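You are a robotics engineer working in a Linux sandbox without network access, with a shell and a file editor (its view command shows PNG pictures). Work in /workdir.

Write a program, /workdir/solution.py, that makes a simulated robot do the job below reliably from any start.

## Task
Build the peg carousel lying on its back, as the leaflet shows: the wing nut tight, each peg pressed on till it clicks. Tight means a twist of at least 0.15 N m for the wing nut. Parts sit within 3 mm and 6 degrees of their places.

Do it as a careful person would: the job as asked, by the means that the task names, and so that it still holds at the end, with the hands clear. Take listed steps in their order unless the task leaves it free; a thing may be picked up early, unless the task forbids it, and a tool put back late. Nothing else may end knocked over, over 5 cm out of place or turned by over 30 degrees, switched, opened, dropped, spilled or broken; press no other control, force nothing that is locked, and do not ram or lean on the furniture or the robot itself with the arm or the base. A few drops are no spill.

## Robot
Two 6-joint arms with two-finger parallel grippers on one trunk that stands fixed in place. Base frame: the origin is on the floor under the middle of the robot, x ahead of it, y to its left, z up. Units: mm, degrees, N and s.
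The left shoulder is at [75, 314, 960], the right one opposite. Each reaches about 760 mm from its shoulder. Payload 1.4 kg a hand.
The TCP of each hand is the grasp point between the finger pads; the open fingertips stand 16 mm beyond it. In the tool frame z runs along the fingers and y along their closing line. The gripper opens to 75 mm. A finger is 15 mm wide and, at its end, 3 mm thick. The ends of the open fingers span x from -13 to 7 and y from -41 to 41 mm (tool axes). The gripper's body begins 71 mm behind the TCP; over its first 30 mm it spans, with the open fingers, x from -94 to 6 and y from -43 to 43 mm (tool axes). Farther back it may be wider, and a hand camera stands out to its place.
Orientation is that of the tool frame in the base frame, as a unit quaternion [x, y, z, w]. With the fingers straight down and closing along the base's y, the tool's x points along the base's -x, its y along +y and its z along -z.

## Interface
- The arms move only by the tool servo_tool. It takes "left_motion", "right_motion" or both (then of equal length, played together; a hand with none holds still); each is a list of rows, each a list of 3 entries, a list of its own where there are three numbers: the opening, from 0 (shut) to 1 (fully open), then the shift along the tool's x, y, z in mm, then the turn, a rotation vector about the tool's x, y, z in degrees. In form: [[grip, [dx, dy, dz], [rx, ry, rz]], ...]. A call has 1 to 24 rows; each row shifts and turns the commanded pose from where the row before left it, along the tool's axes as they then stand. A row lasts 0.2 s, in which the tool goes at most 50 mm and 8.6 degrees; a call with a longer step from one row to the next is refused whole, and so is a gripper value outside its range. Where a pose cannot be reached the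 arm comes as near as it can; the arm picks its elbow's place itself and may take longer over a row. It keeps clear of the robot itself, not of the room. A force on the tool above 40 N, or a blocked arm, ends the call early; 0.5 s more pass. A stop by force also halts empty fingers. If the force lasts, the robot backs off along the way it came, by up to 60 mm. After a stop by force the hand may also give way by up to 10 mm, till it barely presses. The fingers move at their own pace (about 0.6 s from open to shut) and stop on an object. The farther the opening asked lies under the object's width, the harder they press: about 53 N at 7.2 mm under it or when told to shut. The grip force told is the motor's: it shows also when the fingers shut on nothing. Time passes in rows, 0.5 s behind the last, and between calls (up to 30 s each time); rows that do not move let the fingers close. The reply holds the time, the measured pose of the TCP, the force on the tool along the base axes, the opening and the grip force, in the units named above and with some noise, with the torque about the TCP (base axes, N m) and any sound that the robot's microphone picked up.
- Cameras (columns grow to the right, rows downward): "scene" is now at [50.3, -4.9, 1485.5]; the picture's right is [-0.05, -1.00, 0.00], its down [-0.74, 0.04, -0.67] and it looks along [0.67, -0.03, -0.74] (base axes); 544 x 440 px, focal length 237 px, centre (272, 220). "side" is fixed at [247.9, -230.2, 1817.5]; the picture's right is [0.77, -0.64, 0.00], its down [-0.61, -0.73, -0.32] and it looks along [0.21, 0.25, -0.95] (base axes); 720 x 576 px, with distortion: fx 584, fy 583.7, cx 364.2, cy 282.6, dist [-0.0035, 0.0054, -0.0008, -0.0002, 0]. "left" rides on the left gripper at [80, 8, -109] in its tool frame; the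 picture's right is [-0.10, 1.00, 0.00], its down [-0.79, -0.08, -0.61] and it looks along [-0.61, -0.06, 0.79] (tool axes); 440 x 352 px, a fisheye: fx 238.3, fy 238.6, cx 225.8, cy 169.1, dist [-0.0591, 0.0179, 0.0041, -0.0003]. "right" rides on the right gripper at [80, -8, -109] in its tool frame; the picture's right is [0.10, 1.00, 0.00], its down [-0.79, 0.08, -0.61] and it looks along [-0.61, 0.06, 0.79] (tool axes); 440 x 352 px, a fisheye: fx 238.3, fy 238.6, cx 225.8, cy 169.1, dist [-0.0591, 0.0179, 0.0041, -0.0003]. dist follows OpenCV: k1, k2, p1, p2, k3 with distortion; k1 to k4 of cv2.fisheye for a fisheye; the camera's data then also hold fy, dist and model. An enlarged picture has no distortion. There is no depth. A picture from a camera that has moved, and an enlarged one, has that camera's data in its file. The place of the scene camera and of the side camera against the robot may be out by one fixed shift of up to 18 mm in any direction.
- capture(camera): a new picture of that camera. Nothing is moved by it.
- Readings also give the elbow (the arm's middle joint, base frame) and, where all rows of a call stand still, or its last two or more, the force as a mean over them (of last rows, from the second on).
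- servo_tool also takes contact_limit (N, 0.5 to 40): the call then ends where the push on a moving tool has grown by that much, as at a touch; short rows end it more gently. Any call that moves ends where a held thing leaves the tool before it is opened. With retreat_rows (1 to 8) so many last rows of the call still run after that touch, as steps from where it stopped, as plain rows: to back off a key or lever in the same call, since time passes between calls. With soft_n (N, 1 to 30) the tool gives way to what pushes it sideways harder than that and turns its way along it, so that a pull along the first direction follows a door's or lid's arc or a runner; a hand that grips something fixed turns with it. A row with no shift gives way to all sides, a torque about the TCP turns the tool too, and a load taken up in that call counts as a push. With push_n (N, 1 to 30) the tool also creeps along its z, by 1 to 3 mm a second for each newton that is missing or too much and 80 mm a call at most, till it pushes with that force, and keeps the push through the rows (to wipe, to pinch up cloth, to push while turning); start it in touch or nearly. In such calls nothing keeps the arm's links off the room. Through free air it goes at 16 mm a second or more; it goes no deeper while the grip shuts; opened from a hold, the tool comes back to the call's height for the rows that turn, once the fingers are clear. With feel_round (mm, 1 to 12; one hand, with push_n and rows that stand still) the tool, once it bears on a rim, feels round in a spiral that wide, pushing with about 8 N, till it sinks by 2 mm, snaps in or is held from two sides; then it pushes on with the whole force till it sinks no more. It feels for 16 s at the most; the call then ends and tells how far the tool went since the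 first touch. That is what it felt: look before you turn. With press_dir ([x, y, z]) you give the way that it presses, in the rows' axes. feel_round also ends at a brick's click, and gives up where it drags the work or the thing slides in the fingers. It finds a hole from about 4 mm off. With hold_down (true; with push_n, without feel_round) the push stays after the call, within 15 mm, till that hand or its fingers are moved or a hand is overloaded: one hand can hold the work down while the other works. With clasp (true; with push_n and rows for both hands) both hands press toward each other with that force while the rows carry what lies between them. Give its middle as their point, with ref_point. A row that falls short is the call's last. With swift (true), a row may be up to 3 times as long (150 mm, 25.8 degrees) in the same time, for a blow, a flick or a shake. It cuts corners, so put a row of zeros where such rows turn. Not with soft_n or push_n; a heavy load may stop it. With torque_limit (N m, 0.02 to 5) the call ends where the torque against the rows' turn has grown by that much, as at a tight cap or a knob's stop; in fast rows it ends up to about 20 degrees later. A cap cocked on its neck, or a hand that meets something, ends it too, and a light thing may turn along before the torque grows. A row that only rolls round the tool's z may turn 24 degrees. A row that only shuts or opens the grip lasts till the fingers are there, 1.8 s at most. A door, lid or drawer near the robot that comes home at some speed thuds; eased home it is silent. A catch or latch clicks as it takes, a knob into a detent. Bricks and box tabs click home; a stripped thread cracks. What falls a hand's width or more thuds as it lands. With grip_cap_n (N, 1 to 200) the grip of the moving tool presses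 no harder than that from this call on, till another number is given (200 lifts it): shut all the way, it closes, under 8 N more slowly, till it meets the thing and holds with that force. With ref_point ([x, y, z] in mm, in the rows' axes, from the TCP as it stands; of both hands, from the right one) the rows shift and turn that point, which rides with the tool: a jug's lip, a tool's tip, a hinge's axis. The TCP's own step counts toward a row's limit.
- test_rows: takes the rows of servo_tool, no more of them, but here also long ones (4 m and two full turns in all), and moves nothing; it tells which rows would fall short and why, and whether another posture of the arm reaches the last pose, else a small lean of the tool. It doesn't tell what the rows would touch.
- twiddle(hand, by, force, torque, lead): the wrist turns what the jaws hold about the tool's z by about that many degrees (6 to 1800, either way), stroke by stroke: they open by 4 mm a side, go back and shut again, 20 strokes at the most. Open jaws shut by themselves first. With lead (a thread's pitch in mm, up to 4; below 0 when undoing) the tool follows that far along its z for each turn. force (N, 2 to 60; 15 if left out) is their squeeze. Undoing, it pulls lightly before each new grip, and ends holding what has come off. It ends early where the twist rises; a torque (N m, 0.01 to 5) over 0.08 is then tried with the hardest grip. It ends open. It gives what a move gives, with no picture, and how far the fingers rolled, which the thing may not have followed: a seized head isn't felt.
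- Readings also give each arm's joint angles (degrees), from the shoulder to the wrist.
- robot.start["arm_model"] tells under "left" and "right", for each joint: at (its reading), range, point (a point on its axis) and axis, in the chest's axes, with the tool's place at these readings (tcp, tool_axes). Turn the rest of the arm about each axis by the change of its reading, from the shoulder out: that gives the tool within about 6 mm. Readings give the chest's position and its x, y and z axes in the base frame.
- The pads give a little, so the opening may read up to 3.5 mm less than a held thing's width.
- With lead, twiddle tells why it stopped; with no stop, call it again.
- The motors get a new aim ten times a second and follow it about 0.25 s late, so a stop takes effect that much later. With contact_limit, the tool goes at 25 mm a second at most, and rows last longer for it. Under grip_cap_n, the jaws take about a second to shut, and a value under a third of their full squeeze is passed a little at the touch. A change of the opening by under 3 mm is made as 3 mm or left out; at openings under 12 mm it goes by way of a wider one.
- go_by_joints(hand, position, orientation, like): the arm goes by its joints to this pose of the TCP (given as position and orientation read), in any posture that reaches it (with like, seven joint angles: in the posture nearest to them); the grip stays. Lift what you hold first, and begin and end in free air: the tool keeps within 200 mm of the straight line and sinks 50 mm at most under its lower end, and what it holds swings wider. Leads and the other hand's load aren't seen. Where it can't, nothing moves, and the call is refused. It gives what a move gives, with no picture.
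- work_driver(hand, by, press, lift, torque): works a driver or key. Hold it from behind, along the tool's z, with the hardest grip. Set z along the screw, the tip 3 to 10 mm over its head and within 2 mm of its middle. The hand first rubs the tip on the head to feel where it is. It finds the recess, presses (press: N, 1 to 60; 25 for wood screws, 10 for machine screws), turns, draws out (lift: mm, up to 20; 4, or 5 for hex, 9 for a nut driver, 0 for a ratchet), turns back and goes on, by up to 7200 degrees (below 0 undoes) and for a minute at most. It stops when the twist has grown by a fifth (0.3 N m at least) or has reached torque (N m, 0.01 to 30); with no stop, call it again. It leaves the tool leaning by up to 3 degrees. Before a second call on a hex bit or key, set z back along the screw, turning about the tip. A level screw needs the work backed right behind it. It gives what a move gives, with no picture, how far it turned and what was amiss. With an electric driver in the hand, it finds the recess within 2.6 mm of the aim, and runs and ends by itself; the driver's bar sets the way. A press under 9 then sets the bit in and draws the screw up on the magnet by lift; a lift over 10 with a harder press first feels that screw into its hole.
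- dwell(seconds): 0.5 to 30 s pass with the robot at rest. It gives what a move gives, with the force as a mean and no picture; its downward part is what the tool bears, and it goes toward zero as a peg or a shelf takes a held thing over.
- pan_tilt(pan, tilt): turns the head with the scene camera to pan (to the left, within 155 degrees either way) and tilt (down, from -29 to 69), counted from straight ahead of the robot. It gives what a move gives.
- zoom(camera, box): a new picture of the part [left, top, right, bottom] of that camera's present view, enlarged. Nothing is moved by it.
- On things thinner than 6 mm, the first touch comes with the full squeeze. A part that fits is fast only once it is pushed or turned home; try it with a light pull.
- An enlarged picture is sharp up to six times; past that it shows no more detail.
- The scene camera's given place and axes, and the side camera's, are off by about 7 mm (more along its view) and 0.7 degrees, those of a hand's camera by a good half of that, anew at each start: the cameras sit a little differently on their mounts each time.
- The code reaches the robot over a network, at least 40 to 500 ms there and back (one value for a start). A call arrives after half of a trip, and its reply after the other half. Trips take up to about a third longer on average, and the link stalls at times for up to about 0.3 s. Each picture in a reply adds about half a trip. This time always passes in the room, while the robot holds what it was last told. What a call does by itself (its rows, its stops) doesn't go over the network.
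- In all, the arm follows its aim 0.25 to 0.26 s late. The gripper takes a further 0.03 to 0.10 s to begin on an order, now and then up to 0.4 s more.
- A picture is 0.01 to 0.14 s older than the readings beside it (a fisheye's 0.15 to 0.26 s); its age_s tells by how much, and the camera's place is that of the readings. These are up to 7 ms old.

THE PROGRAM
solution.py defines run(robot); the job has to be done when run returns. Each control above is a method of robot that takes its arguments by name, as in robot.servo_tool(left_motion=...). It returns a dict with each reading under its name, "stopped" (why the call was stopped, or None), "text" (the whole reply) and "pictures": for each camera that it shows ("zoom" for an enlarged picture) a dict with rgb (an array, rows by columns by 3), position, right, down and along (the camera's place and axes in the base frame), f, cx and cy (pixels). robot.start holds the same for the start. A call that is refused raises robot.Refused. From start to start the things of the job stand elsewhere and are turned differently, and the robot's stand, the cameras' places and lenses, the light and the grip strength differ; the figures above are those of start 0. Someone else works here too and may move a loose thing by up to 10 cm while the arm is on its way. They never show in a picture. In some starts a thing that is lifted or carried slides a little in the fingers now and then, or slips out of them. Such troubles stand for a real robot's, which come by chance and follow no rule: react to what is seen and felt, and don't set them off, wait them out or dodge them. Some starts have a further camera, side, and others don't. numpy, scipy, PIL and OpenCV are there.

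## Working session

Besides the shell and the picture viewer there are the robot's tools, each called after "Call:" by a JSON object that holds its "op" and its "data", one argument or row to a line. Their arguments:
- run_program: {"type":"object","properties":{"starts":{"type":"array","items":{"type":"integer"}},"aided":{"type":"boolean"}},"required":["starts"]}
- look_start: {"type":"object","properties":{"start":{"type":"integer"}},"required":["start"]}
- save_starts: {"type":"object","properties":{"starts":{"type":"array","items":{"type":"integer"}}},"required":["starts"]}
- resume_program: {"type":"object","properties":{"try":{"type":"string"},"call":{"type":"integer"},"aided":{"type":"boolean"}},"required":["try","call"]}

Start 0 reads:
clock: 0.0
left_position: [291.2, 559.3, 957.5]
left_orientation: [-0.005, 1.0, 0.006, 0.0]
left_force: [-0.5, 0.6, -0.8]
left_torque: [0.02, 0.0, -0.02]
left_width: 74.9
left_grip_force: 0.0
left_joint angles: [-43.1, 23.3, 0.0, 81.6, 74.7, 90.5, -42.5]
left_elbow: [151.0, 385.1, 1202.9]
right_position: [281.9, -431.1, 955.8]
right_orientation: [0.004, 1.0, -0.002, -0.007]
right_force: [0.3, 0.2, -0.5]
right_torque: [0.02, -0.03, -0.02]
right_width: 74.9
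right_grip_force: 0.1
right_joint angles: [-26.0, 6.2, 0.0, 103.7, 70.7, 90.6, -25.5]
right_elbow: [104.1, -321.0, 1222.1]
chest position: [-0.0, -0.1, 959.9]
chest axes: [[1.0, 0.0, 0.0], [0.0, 1.0, 0.0], [0.0, 0.0, 1.0]]
head pan, tilt: [-2.9, 48.0]
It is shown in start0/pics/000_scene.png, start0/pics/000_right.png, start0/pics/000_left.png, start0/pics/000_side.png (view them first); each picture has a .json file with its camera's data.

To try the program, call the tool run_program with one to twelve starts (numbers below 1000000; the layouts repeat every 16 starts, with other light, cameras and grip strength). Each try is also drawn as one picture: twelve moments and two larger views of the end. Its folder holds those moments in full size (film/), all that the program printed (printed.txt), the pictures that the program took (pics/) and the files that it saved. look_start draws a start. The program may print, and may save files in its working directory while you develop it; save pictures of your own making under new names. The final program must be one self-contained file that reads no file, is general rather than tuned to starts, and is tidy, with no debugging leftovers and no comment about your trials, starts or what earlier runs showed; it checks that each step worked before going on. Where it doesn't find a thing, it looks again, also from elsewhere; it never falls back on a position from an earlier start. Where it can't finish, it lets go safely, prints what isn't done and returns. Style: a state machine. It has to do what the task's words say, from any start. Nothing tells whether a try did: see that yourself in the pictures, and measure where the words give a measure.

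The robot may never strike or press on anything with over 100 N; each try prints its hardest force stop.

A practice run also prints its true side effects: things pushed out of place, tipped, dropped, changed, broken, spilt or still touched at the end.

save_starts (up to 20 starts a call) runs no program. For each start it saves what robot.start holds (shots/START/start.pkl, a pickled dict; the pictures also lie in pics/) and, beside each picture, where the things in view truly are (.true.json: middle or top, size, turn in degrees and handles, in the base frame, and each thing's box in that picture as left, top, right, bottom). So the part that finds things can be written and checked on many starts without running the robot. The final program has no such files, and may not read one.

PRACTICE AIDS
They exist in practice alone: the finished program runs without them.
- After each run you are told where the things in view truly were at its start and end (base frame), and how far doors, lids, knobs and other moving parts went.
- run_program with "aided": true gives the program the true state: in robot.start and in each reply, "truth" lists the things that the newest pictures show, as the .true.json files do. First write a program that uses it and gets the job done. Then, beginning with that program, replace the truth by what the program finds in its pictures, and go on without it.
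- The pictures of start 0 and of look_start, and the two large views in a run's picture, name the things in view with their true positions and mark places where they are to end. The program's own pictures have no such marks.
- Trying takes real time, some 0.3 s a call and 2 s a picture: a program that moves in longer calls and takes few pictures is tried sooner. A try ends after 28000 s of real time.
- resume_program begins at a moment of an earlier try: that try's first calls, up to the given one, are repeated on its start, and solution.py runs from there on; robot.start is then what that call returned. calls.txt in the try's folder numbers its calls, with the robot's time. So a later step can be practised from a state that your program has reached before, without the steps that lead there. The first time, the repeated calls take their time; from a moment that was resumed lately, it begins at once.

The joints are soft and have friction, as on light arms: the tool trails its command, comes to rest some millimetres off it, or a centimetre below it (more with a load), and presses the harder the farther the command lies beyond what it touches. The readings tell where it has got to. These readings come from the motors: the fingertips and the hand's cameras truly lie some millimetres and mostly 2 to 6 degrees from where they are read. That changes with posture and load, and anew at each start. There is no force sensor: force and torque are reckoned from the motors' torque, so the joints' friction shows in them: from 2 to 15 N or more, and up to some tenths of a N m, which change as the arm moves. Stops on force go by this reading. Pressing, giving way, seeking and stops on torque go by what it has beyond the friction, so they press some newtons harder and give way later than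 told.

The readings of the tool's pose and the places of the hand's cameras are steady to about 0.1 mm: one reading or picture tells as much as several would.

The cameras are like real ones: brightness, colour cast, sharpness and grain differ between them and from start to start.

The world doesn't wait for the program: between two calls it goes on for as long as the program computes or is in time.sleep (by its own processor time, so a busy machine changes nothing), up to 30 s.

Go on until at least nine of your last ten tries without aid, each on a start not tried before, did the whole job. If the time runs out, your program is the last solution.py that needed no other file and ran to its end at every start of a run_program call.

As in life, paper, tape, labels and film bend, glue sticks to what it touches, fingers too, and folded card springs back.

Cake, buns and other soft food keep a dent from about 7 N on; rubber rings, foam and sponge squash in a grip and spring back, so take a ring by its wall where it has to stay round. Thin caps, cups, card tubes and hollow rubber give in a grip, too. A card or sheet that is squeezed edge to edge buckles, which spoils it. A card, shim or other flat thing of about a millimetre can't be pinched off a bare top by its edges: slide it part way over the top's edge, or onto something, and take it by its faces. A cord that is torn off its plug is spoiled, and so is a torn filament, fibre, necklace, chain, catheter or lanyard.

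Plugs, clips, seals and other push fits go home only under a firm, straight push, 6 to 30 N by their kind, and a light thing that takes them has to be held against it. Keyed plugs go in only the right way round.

```bash
cd /workdir; ls -laR . | head -60; cat start0/pics/*.json; nproc; free -g; python3 --version
```

```text
.:
total 16
drwxr-xr-x  4 agent agent 4096 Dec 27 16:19 .
drwxr-xr-x 22 root  root  4096 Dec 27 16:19 ..
drwxr-xr-x  2 agent agent 4096 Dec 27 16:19 pics
drwxr-xr-x  3 agent agent 4096 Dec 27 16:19 start0

./pics:
total 8
drwxr-xr-x 2 agent agent 4096 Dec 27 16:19 .
drwxr-xr-x 4 agent agent 4096 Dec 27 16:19 ..

./start0:
total 12
drwxr-xr-x 3 agent agent 4096 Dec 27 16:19 .
drwxr-xr-x 4 agent agent 4096 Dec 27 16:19 ..
drwxr-xr-x 2 agent agent 4096 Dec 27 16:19 pics

./start0/pics:
total 1468
drwxr-xr-x 2 agent agent   4096 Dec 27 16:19 .
drwxr-xr-x 3 agent agent   4096 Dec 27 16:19 ..
-rw-r--r-- 1 agent agent    273 Jan  1  1970 000_left.json
-rw-r--r-- 1 agent agent 245827 Jan  1  1970 000_left.png
-rw-r--r-- 1 agent agent    271 Jan  1  1970 000_right.json
-rw-r--r-- 1 agent agent 234167 Jan  1  1970 000_right.png
-rw-r--r-- 1 agent agent    195 Jan  1  1970 000_scene.json
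-rw-r--r-- 1 agent agent 414683 Jan  1  1970 000_scene.png
-rw-r--r-- 1 agent agent    277 Jan  1  1970 000_side.json
-rw-r--r-- 1 agent agent 572574 Jan  1  1970 000_side.png
{"position": [211.8, 564.6, 1066.6], "right": [0.088, 0.9961, 0.0112], "down": [0.7886, -0.0765, 0.6102], "along": [0.6086, -0.0449, -0.7922], "f": 238.3, "cx": 225.8, "cy": 169.1, "fy": 238.6, "dist": [-0.0591, 0.0179, 0.0041, -0.0003], "model": "fisheye", "age_s": 0.227}{"position": [203.6, -438.0, 1067.3], "right": [-0.0866, 0.9963, -0.0032], "down": [0.7968, 0.0712, 0.5999], "along": [0.5979, 0.0494, -0.8], "f": 238.3, "cx": 225.8, "cy": 169.1, "fy": 238.6, "dist": [-0.0591, 0.0179, 0.0041, -0.0003], "model": "fisheye", "age_s": 0.23}{"position": [50.3, -4.9, 1485.5], "right": [-0.0505, -0.9987, 0.0], "down": [-0.7416, 0.0375, -0.6697], "along": [0.6689, -0.0338, -0.7426], "f": 236.8, "cx": 272.0, "cy": 220.0, "age_s": 0.045}{"position": [247.9, -230.2, 1817.5], "right": [0.7683, -0.6401, 0.0], "down": [-0.6059, -0.7272, -0.3226], "along": [0.2065, 0.2478, -0.9465], "f": 584.0, "cx": 364.2, "cy": 282.6, "fy": 583.7, "dist": [-0.0035, 0.0054, -0.0008, -0.0002, 0], "model": "radial", "age_s": 0.077}2
               total        used        free      shared  buff/cache   available
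Mem:               3           0           3           0           0           3
Swap:              0           0           0
Python 3.13.15
```

View /workdir/start0/pics/000_scene.png

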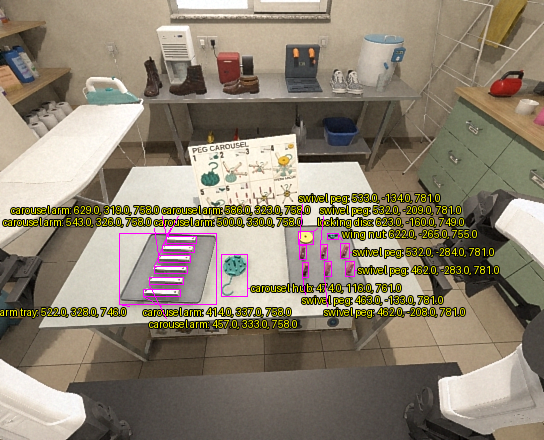

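View /workdir/start0/pics/000_side.png

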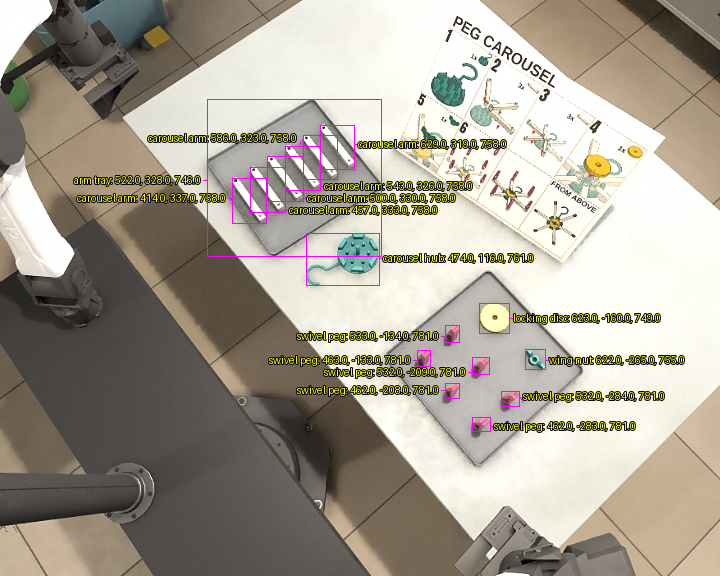

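View /workdir/start0/pics/000_left.png

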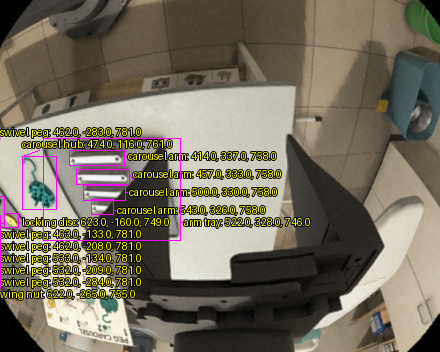

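View /workdir/start0/pics/000_right.png

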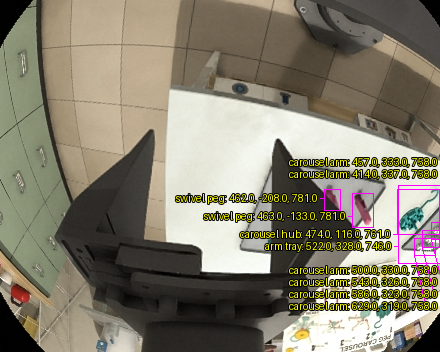

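Call:
{"op": "save_starts", "data": {
  "starts": [0,1,2,3,4,5,6,7,8,9,10,11,12,13,14,15]
}}

```text
shots/0: start.pkl, pics/000_scene.true.json, pics/000_right.true.json, pics/000_left.true.json, pics/000_side.true.json
shots/1: start.pkl, pics/000_scene.true.json, pics/000_right.true.json, pics/000_left.true.json, pics/000_side.true.json
shots/2: start.pkl, pics/000_scene.true.json, pics/000_right.true.json, pics/000_left.true.json, pics/000_side.true.json
shots/3: start.pkl, pics/000_scene.true.json, pics/000_right.true.json, pics/000_left.true.json, pics/000_side.true.json
shots/4: start.pkl, pics/000_scene.true.json, pics/000_right.true.json, pics/000_left.true.json, pics/000_side.true.json
shots/5: start.pkl, pics/000_scene.true.json, pics/000_right.true.json, pics/000_left.true.json, pics/000_side.true.json
shots/6: start.pkl, pics/000_scene.true.json, pics/000_right.true.json, pics/000_left.true.json, pics/000_side.true.json
shots/7: start.pkl, pics/000_scene.true.json, pics/000_right.true.json, pics/000_left.true.json, pics/000_side.true.json
shots/8: start.pkl, pics/000_scene.true.json, pics/000_right.true.json, pics/000_left.true.json, pics/000_side.true.json
shots/9: start.pkl, pics/000_scene.true.json, pics/000_right.true.json, pics/000_left.true.json, pics/000_side.true.json
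shots/10: start.pkl, pics/000_scene.true.json, pics/000_right.true.json, pics/000_left.true.json, pics/000_side.true.json
shots/11: start.pkl, pics/000_scene.true.json, pics/000_right.true.json, pics/000_left.true.json, pics/000_side.true.json
shots/12: start.pkl, pics/000_scene.true.json, pics/000_right.true.json, pics/000_left.true.json, pics/000_side.true.json
shots/13: start.pkl, pics/000_scene.true.json, pics/000_right.true.json, pics/000_left.true.json, pics/000_side.true.json
shots/14: start.pkl, pics/000_scene.true.json, pics/000_right.true.json, pics/000_left.true.json, pics/000_side.true.json
shots/15: start.pkl, pics/000_scene.true.json, pics/000_right.true.json, pics/000_left.true.json, pics/000_side.true.json
```

```bash
cd /workdir; cat > solution.py <<'EOF'
def run(robot):
    print(robot.start.keys())
    print(robot.start["text"])
    print(robot.start["arm_model"])
    for box in ([180,125,310,225],[185,140,250,200],[240,135,305,195],[190,175,255,215],[240,170,305,215],[205,245,265,300],[285,220,365,290],[115,225,220,310]):
        r = robot.zoom(camera="scene", box=box)
    print(r["text"])
    for box in ([390,10,670,270],[420,30,540,130],[500,70,660,200],[390,90,510,220],[480,150,620,265],[300,225,390,295],[470,295,555,380],[225,115,365,230]):
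        r = robot.zoom(camera="side", box=box)
    print(r["text"])
    print({k:v for k,v in r["pictures"]["zoom"].items() if k!="rgb"})
    print(r.get("truth"))
EOF
```

```text
(no output)
```

Call:
{"op": "run_program", "data": {
  "starts": [0],
  "aided": true
}}

```text
start 0: the program ran to its end; ended at 8 s after 16 calls; force stops 0; side effects: none; picture: runs/002_start0/film.png
truly, at the start (base frame, mm): carousel hub middle [474.0, 116.0, 761.0], turned 79.0 degrees; carousel arm middle [414.0, 337.0, 758.0], turned -95.0 degrees; carousel arm middle [457.0, 333.0, 758.0], turned -95.0 degrees; carousel arm middle [500.0, 330.0, 758.0], turned -95.0 degrees; carousel arm middle [543.0, 326.0, 758.0], turned -95.0 degrees; carousel arm middle [586.0, 323.0, 758.0], turned -95.0 degrees; carousel arm middle [629.0, 319.0, 758.0], turned -95.0 degrees; locking disc middle [623.0, -160.0, 749.0], turned -91.0 degrees; swivel peg middle [463.0, -133.0, 781.0], turned -91.0 degrees; swivel peg middle [462.0, -208.0, 781.0], turned -91.0 degrees; swivel peg middle [462.0, -283.0, 781.0], turned -91.0 degrees; swivel peg middle [533.0, -134.0, 781.0], turned -91.0 degrees; swivel peg middle [532.0, -209.0, 781.0], turned -91.0 degrees; swivel peg middle [532.0, -284.0, 781.0], turned -91.0 degrees; wing nut middle [622.0, -265.0, 755.0], turned -91.0 degrees; arm tray middle [522.0, 328.0, 746.0], turned -95.0 degrees
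truly, at the end (base frame, mm): carousel hub middle [474.0, 116.0, 761.0], turned 79.0 degrees; carousel arm middle [414.0, 337.0, 758.0], turned -95.0 degrees; carousel arm middle [457.0, 333.0, 758.0], turned -95.0 degrees; carousel arm middle [500.0, 330.0, 758.0], turned -95.0 degrees; carousel arm middle [543.0, 326.0, 758.0], turned -95.0 degrees; carousel arm middle [586.0, 323.0, 758.0], turned -95.0 degrees; carousel arm middle [629.0, 319.0, 758.0], turned -95.0 degrees; locking disc middle [623.0, -160.0, 749.0], turned -91.0 degrees; swivel peg middle [463.0, -133.0, 781.0], turned -91.0 degrees; swivel peg middle [462.0, -208.0, 781.0], turned -91.0 degrees; swivel peg middle [462.0, -283.0, 781.0], turned -91.0 degrees; swivel peg middle [533.0, -134.0, 781.0], turned -91.0 degrees; swivel peg middle [532.0, -209.0, 781.0], turned -91.0 degrees; swivel peg middle [532.0, -284.0, 781.0], turned -91.0 degrees; wing nut middle [622.0, -265.0, 755.0], turned -91.0 degrees; arm tray middle [522.0, 328.0, 746.0], turned -95.0 degrees
sition': array([ 247.9, -230.2, 1817.5]), 'right': array([ 0.7683, -0.6401,  0.    ]), 'down': array([-0.6059, -0.7272, -0.3226]), 'along': array([ 0.2065,  0.2478, -0.9465]), 'f': 2937.9, 'cx': 708.0, 'cy': 843.2, 'age_s': 0.084}
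[{'name': 'carousel hub', 'centre': [474.0, 116.0, 761.0], 'size': [82.0, 156.0, 45.0], 'yaw': 79.0, 'tilt': 0, 'foot_top_z': [739.0, 784.0]}, {'name': 'carousel arm', 'centre': [414.0, 337.0, 758.0], 'size': [112.0, 14.0, 28.0], 'yaw': -95.0, 'tilt': 0, 'foot_top_z': [744.0, 772.0]}, {'name': 'carousel arm', 'centre': [457.0, 333.0, 758.0], 'size': [112.0, 14.0, 28.0], 'yaw': -95.0, 'tilt': 0, 'foot_top_z': [744.0, 772.0]}, {'name': 'carousel arm', 'centre': [500.0, 330.0, 758.0], 'size': [112.0, 14.0, 28.0], 'yaw': -95.0, 'tilt': 0, 'foot_top_z': [744.0, 772.0]}, {'name': 'carousel arm', 'centre': [543.0, 326.0, 758.0], 'size': [112.0, 14.0, 28.0], 'yaw': -95.0, 'tilt': 0, 'foot_top_z': [744.0, 772.0]}, {'name': 'carousel arm', 'centre': [586.0, 323.0, 758.0], 'size': [112.0, 14.0, 28.0], 'yaw': -95.0, 'tilt': 0, 'foot_top_z': [744.0, 772.0]}, {'name': 'carousel arm', 'centre': [629.0, 319.0, 758.0], 'size': [112.0, 14.0, 28.0], 'yaw': -95.0, 'tilt': 0, 'foot_top_z': [744.0, 772.0]}, {'name': 'locking disc', 'centre': [623.0, -160.0, 749.0], 'size': [56.0, 53.0, 10.0], 'yaw': -91.0, 'tilt': 0, 'foot_top_z': [744.0, 754.0]}, {'name': 'swivel peg', 'centre': [463.0, -133.0, 781.0], 'size': [18.0, 15.0, 74.0], 'yaw': -91.0, 'tilt': 0, 'foot_top_z': [744.0, 817.0]}, {'name': 'swivel peg', 'centre': [462.0, -208.0, 781.0], 'size': [18.0, 15.0, 74.0], 'yaw': -91.0, 'tilt': 0, 'foot_top_z': [744.0, 817.0]}, {'name': 'swivel peg', 'centre': [462.0, -283.0, 781.0], 'size': [18.0, 15.0, 74.0], 'yaw': -91.0, 'tilt': 0, 'foot_top_z': [744.0, 817.0]}, {'name': 'swivel peg', 'centre': [533.0, -134.0, 781.0], 'size': [18.0, 15.0, 74.0], 'yaw': -91.0, 'tilt': 0, 'foot_top_z': [744.0, 817.0]}, {'name': 'swivel peg', 'centre': [532.0, -209.0, 781.0], 'size': [18.0, 15.0, 74.0], 'yaw': -91.0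, 'tilt': 0, 'foot_top_z': [744.0, 817.0]}, {'name': 'swivel peg', 'centre': [532.0, -284.0, 781.0], 'size': [18.0, 15.0, 74.0], 'yaw': -91.0, 'tilt': 0, 'foot_top_z': [744.0, 817.0]}, {'name': 'wing nut', 'centre': [622.0, -265.0, 755.0], 'size': [42.0, 17.0, 22.0], 'yaw': -91.0, 'tilt': 0, 'foot_top_z': [744.0, 766.0]}, {'name': 'arm tray', 'centre': [522.0, 328.0, 746.0], 'size': [260.0, 270.0, 13.0], 'yaw': -95.0, 'tilt': 0, 'foot_top_z': [740.0, 753.0]}]
```

```bash
cd /workdir; ls -R runs/002_start0; head -c 6000 runs/002_start0/printed.txt; echo; cat shots/0/pics/000_scene.true.json | head -c 1500; ls shots/0 shots/0/pics
```

```text
runs/002_start0:
calls.txt
film
film.png
pics
printed.txt
solution.py

runs/002_start0/film:
00_0s.png
01_0s.png
02_0s.png
03_5s.png
04_5s.png
05_5s.png
06_5s.png
07_5s.png
08_5s.png
09_8s.png
10_8s.png
11_8s.png

runs/002_start0/pics:
000_left.json
000_left.png
000_right.json
000_right.png
000_scene.json
000_scene.png
000_side.json
000_side.png
001_zoom.json
001_zoom.png
002_zoom.json
002_zoom.png
003_zoom.json
003_zoom.png
004_zoom.json
004_zoom.png
005_zoom.json
005_zoom.png
006_zoom.json
006_zoom.png
007_zoom.json
007_zoom.png
008_zoom.json
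008_zoom.png
009_zoom.json
009_zoom.png
010_zoom.json
010_zoom.png
011_zoom.json
011_zoom.png
013_zoom.json
013_zoom.png
014_zoom.json
014_zoom.png
015_zoom.json
015_zoom.png
016_zoom.json
016_zoom.png
017_zoom.json
017_zoom.png
dict_keys(['stopped', 'text', 'clock', 'left_position', 'left_orientation', 'left_force', 'left_torque', 'left_width', 'left_grip_force', 'left_joint angles', 'left_elbow', 'right_position', 'right_orientation', 'right_force', 'right_torque', 'right_width', 'right_grip_force', 'right_joint angles', 'right_elbow', 'chest position', 'chest axes', 'head pan, tilt', 'truth', 'pictures', 'arm_model'])
clock: 0.0
left_position: [291.2, 559.3, 957.5]
left_orientation: [-0.005, 1.0, 0.006, 0.0]
left_force: [-0.5, 0.6, -0.8]
left_torque: [0.02, 0.0, -0.02]
left_width: 74.9
left_grip_force: 0.0
left_joint angles: [-43.1, 23.3, 0.0, 81.6, 74.7, 90.5, -42.5]
left_elbow: [151.0, 385.1, 1202.9]
right_position: [281.9, -431.1, 955.8]
right_orientation: [0.004, 1.0, -0.002, -0.007]
right_force: [0.3, 0.2, -0.5]
right_torque: [0.02, -0.03, -0.02]
right_width: 74.9
right_grip_force: 0.1
right_joint angles: [-26.0, 6.2, 0.0, 103.7, 70.7, 90.6, -25.5]
right_elbow: [104.1, -321.0, 1222.1]
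chest position: [-0.0, -0.1, 959.9]
chest axes: [[1.0, 0.0, 0.0], [0.0, 1.0, 0.0], [0.0, 0.0, 1.0]]
head pan, tilt: [-2.9, 48.0]
{'left': {'at': [-43.13, 23.27, 0.0, 81.57, 74.72, 90.5, -42.5], 'range': [[-148.0, 173.0], [-88.0, 118.0], [0.0, 0.0], [2.0, 175.0], [-88.0, 88.0], [2.0, 178.0], [-118.0, 118.0]], 'point': [[60.0, 300.0, -40.9], [74.6, 313.7, 0.0], [74.6, 313.7, 0.0], [150.7, 384.9, 242.5], [334.8, 557.4, 237.8], [364.0, 584.8, 164.1], [335.2, 558.2, 128.5]], 'axis': [[0.0, 0.0, -1.0], [-0.6837, 0.7298, 0.0], [0.0, 0.0, 0.0], [-0.6837, 0.7298, 0.0], [-0.6837, 0.7298, 0.0], [0.7298, 0.6836, 0.0079], [0.0002, -0.0117, 0.9999]], 'slides': [False, False, False, False, False, False, False], 'tcp': [291.1, 559.2, -2.5], 'tool_axes': [[-0.9999, -0.0111, 0.0001], [-0.0111, 0.9999, 0.0117], [-0.0002, 0.0117, -0.9999]]}, 'right': {'at': [-26.01, 6.18, 0.0, 103.68, 70.74, 90.56, -25.48], 'range': [[-148.0, 173.0], [-88.0, 118.0], [0.0, 0.0], [2.0, 175.0], [-88.0, 88.0], [2.0, 178.0], [-118.0, 118.0]], 'point': [[60.0, -300.0, -40.9], [78.0, -308.7, 0.0], [78.0, -308.7, 0.0], [103.5, -321.2, 262.5], [328.9, -431.2, 235.6], [363.7, -448.2, 161.2], [327.7, -431.0, 126.4]], 'axis': [[0.0, 0.0, 1.0], [0.4385, 0.8987, 0.0], [0.0, 0.0, 0.0], [0.4385, 0.8987, 0.0], [0.4385, 0.8987, 0.0], [-0.8987, 0.4385, 0.0106], [-0.0138, -0.0042, -0.9999]], 'slides': [False, False, False, False, False, False, False], 'tcp': [281.9, -431.2, -4.0], 'tool_axes': [[-0.9999, 0.0092, 0.0137], [0.0091, 1.0, -0.0043], [-0.0138, -0.0042, -0.9999]]}}
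5.18 times; it has an f, cx and cy of its own
5.03 times; it has an f, cx and cy of its own
{'position': array([ 247.9, -230.2, 1817.5]), 'right': array([ 0.7683, -0.6401,  0.    ]), 'down': array([-0.6059, -0.7272, -0.3226]), 'along': array([ 0.2065,  0.2478, -0.9465]), 'f': 2937.9, 'cx': 708.0, 'cy': 843.2, 'age_s': 0.084}
[{'name': 'carousel hub', 'centre': [474.0, 116.0, 761.0], 'size': [82.0, 156.0, 45.0], 'yaw': 79.0, 'tilt': 0, 'foot_top_z': [739.0, 784.0]}, {'name': 'carousel arm', 'centre': [414.0, 337.0, 758.0], 'size': [112.0, 14.0, 28.0], 'yaw': -95.0, 'tilt': 0, 'foot_top_z': [744.0, 772.0]}, {'name': 'carousel arm', 'centre': [457.0, 333.0, 758.0], 'size': [112.0, 14.0, 28.0], 'yaw': -95.0, 'tilt': 0, 'foot_top_z': [744.0, 772.0]}, {'name': 'carousel arm', 'centre': [500.0, 330.0, 758.0], 'size': [112.0, 14.0, 28.0], 'yaw': -95.0, 'tilt': 0, 'foot_top_z': [744.0, 772.0]}, {'name': 'carousel arm', 'centre': [543.0, 326.0, 758.0], 'size': [112.0, 14.0, 28.0], 'yaw': -95.0, 'tilt': 0, 'foot_top_z': [744.0, 772.0]}, {'name': 'carousel arm', 'centre': [586.0, 323.0, 758.0], 'size': [112.0, 14.0, 28.0], 'yaw': -95.0, 'tilt': 0, 'foot_top_z': [744.0, 772.0]}, {'name': 'carousel arm', 'centre': [629.0, 319.0, 758.0], 'size': [112.0, 14.0, 28.0], 'yaw': -95.0, 'tilt': 0, 'foot_top_z': [744.0, 772.0]}, {'name': 'locking disc', 'centre': [623.0, -160.0, 749.0], 'size': [56.0, 53.0, 10.0], 'yaw': -91.0, 'tilt': 0, 'foot_top_z': [744.0, 754.0]}, {'name': 'swivel peg', 'centre': [463.0, -133.0, 781.0], 'size': [18.0, 15.0, 74.0], 'yaw': -91.0, 'tilt': 0, 'foot_top_z': [744.0, 817.0]}, {'name': 'swivel peg', 'centre': [462.0, -208.0, 781.0], 'size': [18.0, 15.0, 74.0], 'yaw': -91.0, 'tilt': 0, 'foot_top_z': [744.0, 817.0]}, {'name': 'swivel peg', 'centre': [462.0, -283.0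, 781.0], 'size': [18.0, 15.0, 74.0], 'yaw': -91.0, 'tilt': 0, 'foot_top_z': [744.0, 817.0]}, {'name': 'swivel peg', 'centre': [533.0, -134.0, 781.0], 'size': [18.0, 15.0, 74.0], 'yaw': -91.0, 'tilt': 0, 'foot_top_z': [744.0, 817.0]}, {'name': 'swivel peg', 'centre': [532.0, -209.0, 781.0], 'size': [18.0, 15.0, 74.0], 'yaw': -91.0, 'tilt': 0, 'foot_top_z': [744.0, 817.0]}, {'name': 'swivel peg', 'centre': [532.0, -284.0, 781.0], 'size': [18.0, 15.0, 74.0], 'yaw': -91.0, 'tilt': 0, 'foot_top_z': [744.0, 817.0]}, {'name': 'wing nut', 'centre': [622.0, -265.0, 755.0], 'size': [42.0, 17.0, 22.0], 'yaw': -91.0, 'tilt': 0, 'foot_top_z': [744.0, 766.0]}, {'name': 'arm tray', 'centre': [522.0, 328.0, 746.0], 'size': [260.0, 270.0, 13.0], 'yaw': -95.0, 'tilt': 0, 'foot_top_z': [740.0, 753.0]}]

{"time_s": 0.0, "things": [{"name": "carousel hub", "centre": [474.0, 116.0, 761.0], "size": [82.0, 156.0, 45.0], "yaw": 79.0, "tilt": 0, "foot_top_z": [739.0, 784.0], "box": [221, 254, 247, 296]}, {"name": "carousel arm", "centre": [414.0, 337.0, 758.0], "size": [112.0, 14.0, 28.0], "yaw": -95.0, "tilt": 0, "foot_top_z": [744.0, 772.0], "box": [143, 289, 180, 296]}, {"name": "carousel arm", "centre": [457.0, 333.0, 758.0], "size": [112.0, 14.0, 28.0], "yaw": -95.0, "tilt": 0, "foot_top_z": [744.0, 772.0], "box": [149, 277, 183, 284]}, {"name": "carousel arm", "centre": [500.0, 330.0, 758.0], "size": [112.0, 14.0, 28.0], "yaw": -95.0, "tilt": 0, "foot_top_z": [744.0, 772.0], "box": [154, 266, 187, 273]}, {"name": "carousel arm", "centre": [543.0, 326.0, 758.0], "size": [112.0, 14.0, 28.0], "yaw": -95.0, "tilt": 0, "foot_top_z": [744.0, 772.0], "box": [158, 255, 190, 262]}, {"name": "carousel arm", "centre": [586.0, 323.0, 758.0], "size": [112.0, 14.0, 28.0], "yaw": -95.0, "tilt": 0, "foot_top_z":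 [744.0, 772.0], "box": [162, 245, 194, 252]}, {"name": "carousel arm", "centre": [629.0, 319.0, 758.0], "size": [112.0, 14.0, 28.0], "yaw": -95.0, "tilt": 0, "foot_top_z": [744.0, 772.0], "box": [166, 236, 196, 243]}, {"name": "locking disc", "centre": [623.0, -160.0, 749.0], "size": [56.0, 53.0, 10.0], "yaw": -91.0, "tilt": 0, "foot_top_z": [744.0, 754.0], "box": [298, 231, 313, 244]}, {"name": "swivel peg", "centre": [463.0, -133.0, 781.0], "size": [18.0, 15.0, 74.0], "yaw": -91.0,shots/0:
pics
start.pkl

shots/0/pics:
000_left.json
000_left.png
000_left.true.json
000_right.json
000_right.png
000_right.true.json
000_scene.json
000_scene.png
000_scene.true.json
000_side.json
000_side.png
000_side.true.json
```

View /workdir/runs/002_start0/pics/001_zoom.png

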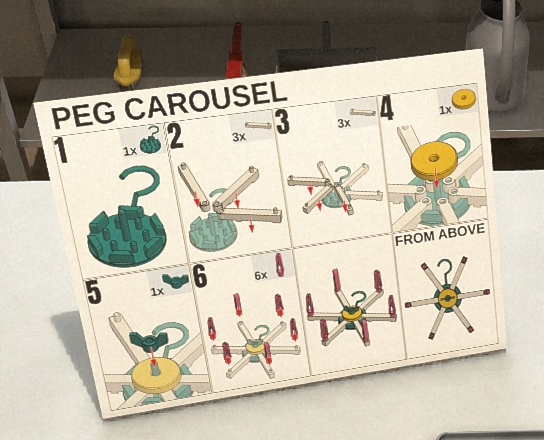

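View /workdir/runs/002_start0/pics/009_zoom.png

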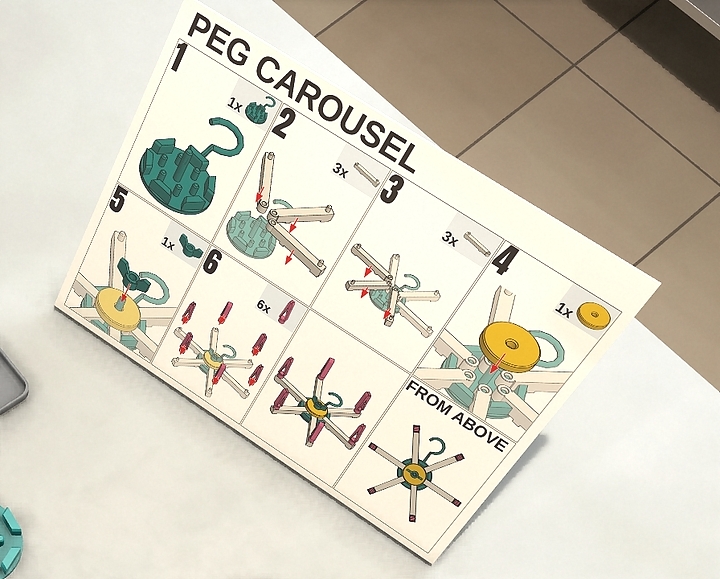

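View /workdir/runs/002_start0/film.png

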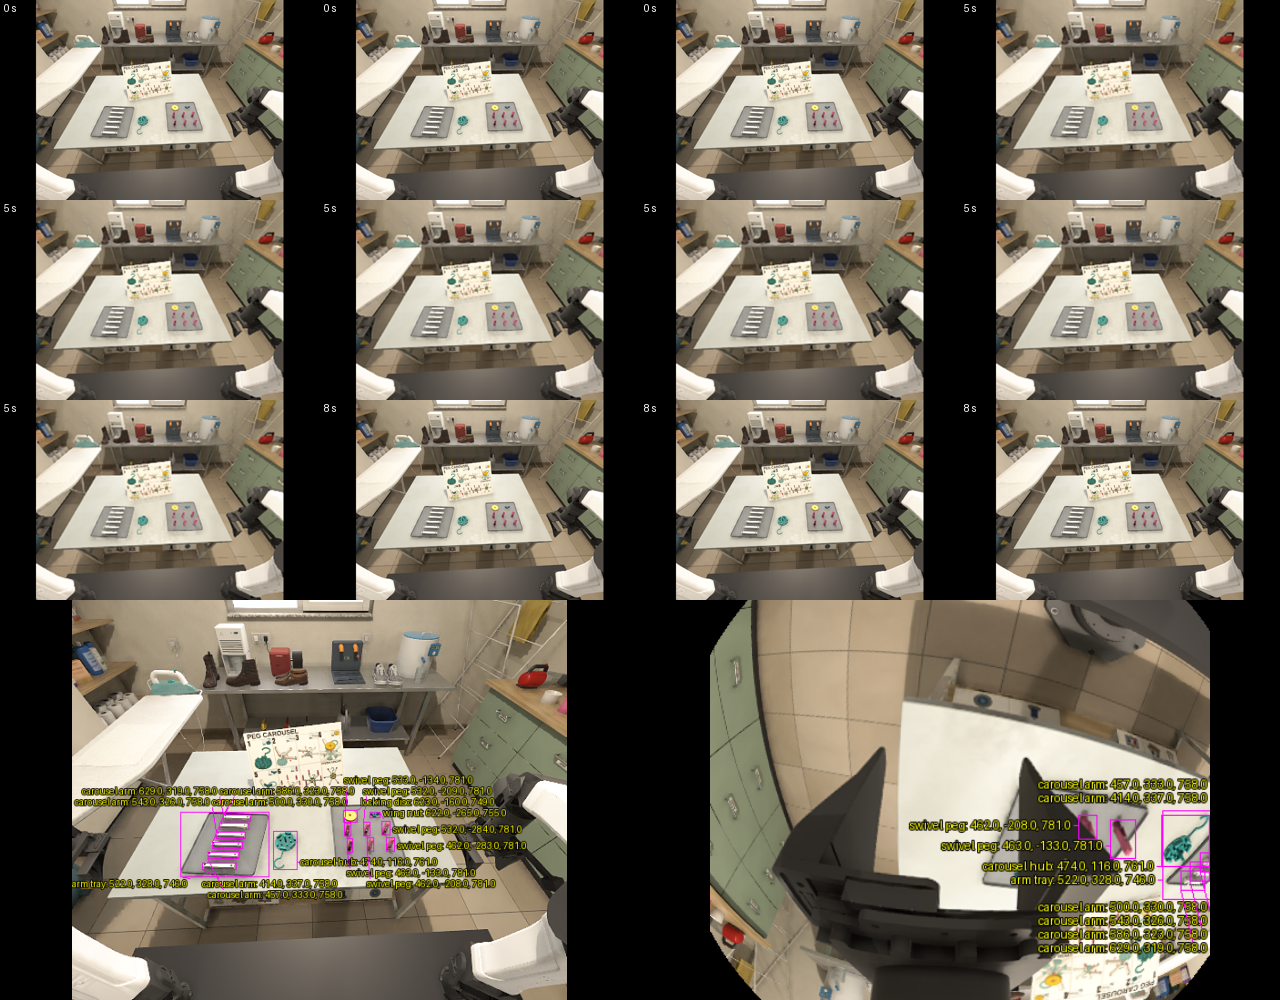

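```bash
cd /workdir; mkdir -p v tools; cat > tools/mont.py <<'EOF'
import sys
from PIL import Image, ImageDraw
def mont(files,out,cols=2,scale=1.0,label=True):
    ims=[Image.open(f).convert('RGB') for f in files]
    if scale!=1: ims=[i.resize((int(i.width*scale),int(i.height*scale)),Image.LANCZOS) for i in ims]
    w=max(i.width for i in ims);h=max(i.height for i in ims)
    rows=(len(ims)+cols-1)//cols
    M=Image.new('RGB',(w*cols,h*rows))
    d=ImageDraw.Draw(M)
    for k,i in enumerate(ims):
        M.paste(i,((k%cols)*w,(k//cols)*h))
        if label: d.text(((k%cols)*w+3,(k//cols)*h+3),'/'.join(files[k].split('/')[-3:]),fill=(255,0,0))
    M.save(out)
if __name__=='__main__':
    mont(sys.argv[4:],sys.argv[1],int(sys.argv[2]),float(sys.argv[3]))
EOF
P=runs/002_start0/pics; python3 tools/mont.py v/a.png 2 1 $P/010_zoom.png $P/011_zoom.png $P/013_zoom.png $P/014_zoom.png; python3 tools/mont.py v/b.png 2 1 $P/015_zoom.png $P/016_zoom.png $P/017_zoom.png $P/006_zoom.png;  python3 tools/mont.py v/c.png 4 0.9 shots/{0,1,2,3,4,5,6,7,8,9,10,11,12,13,14,15}/pics/000_scene.png
```

```text
(no output)
```

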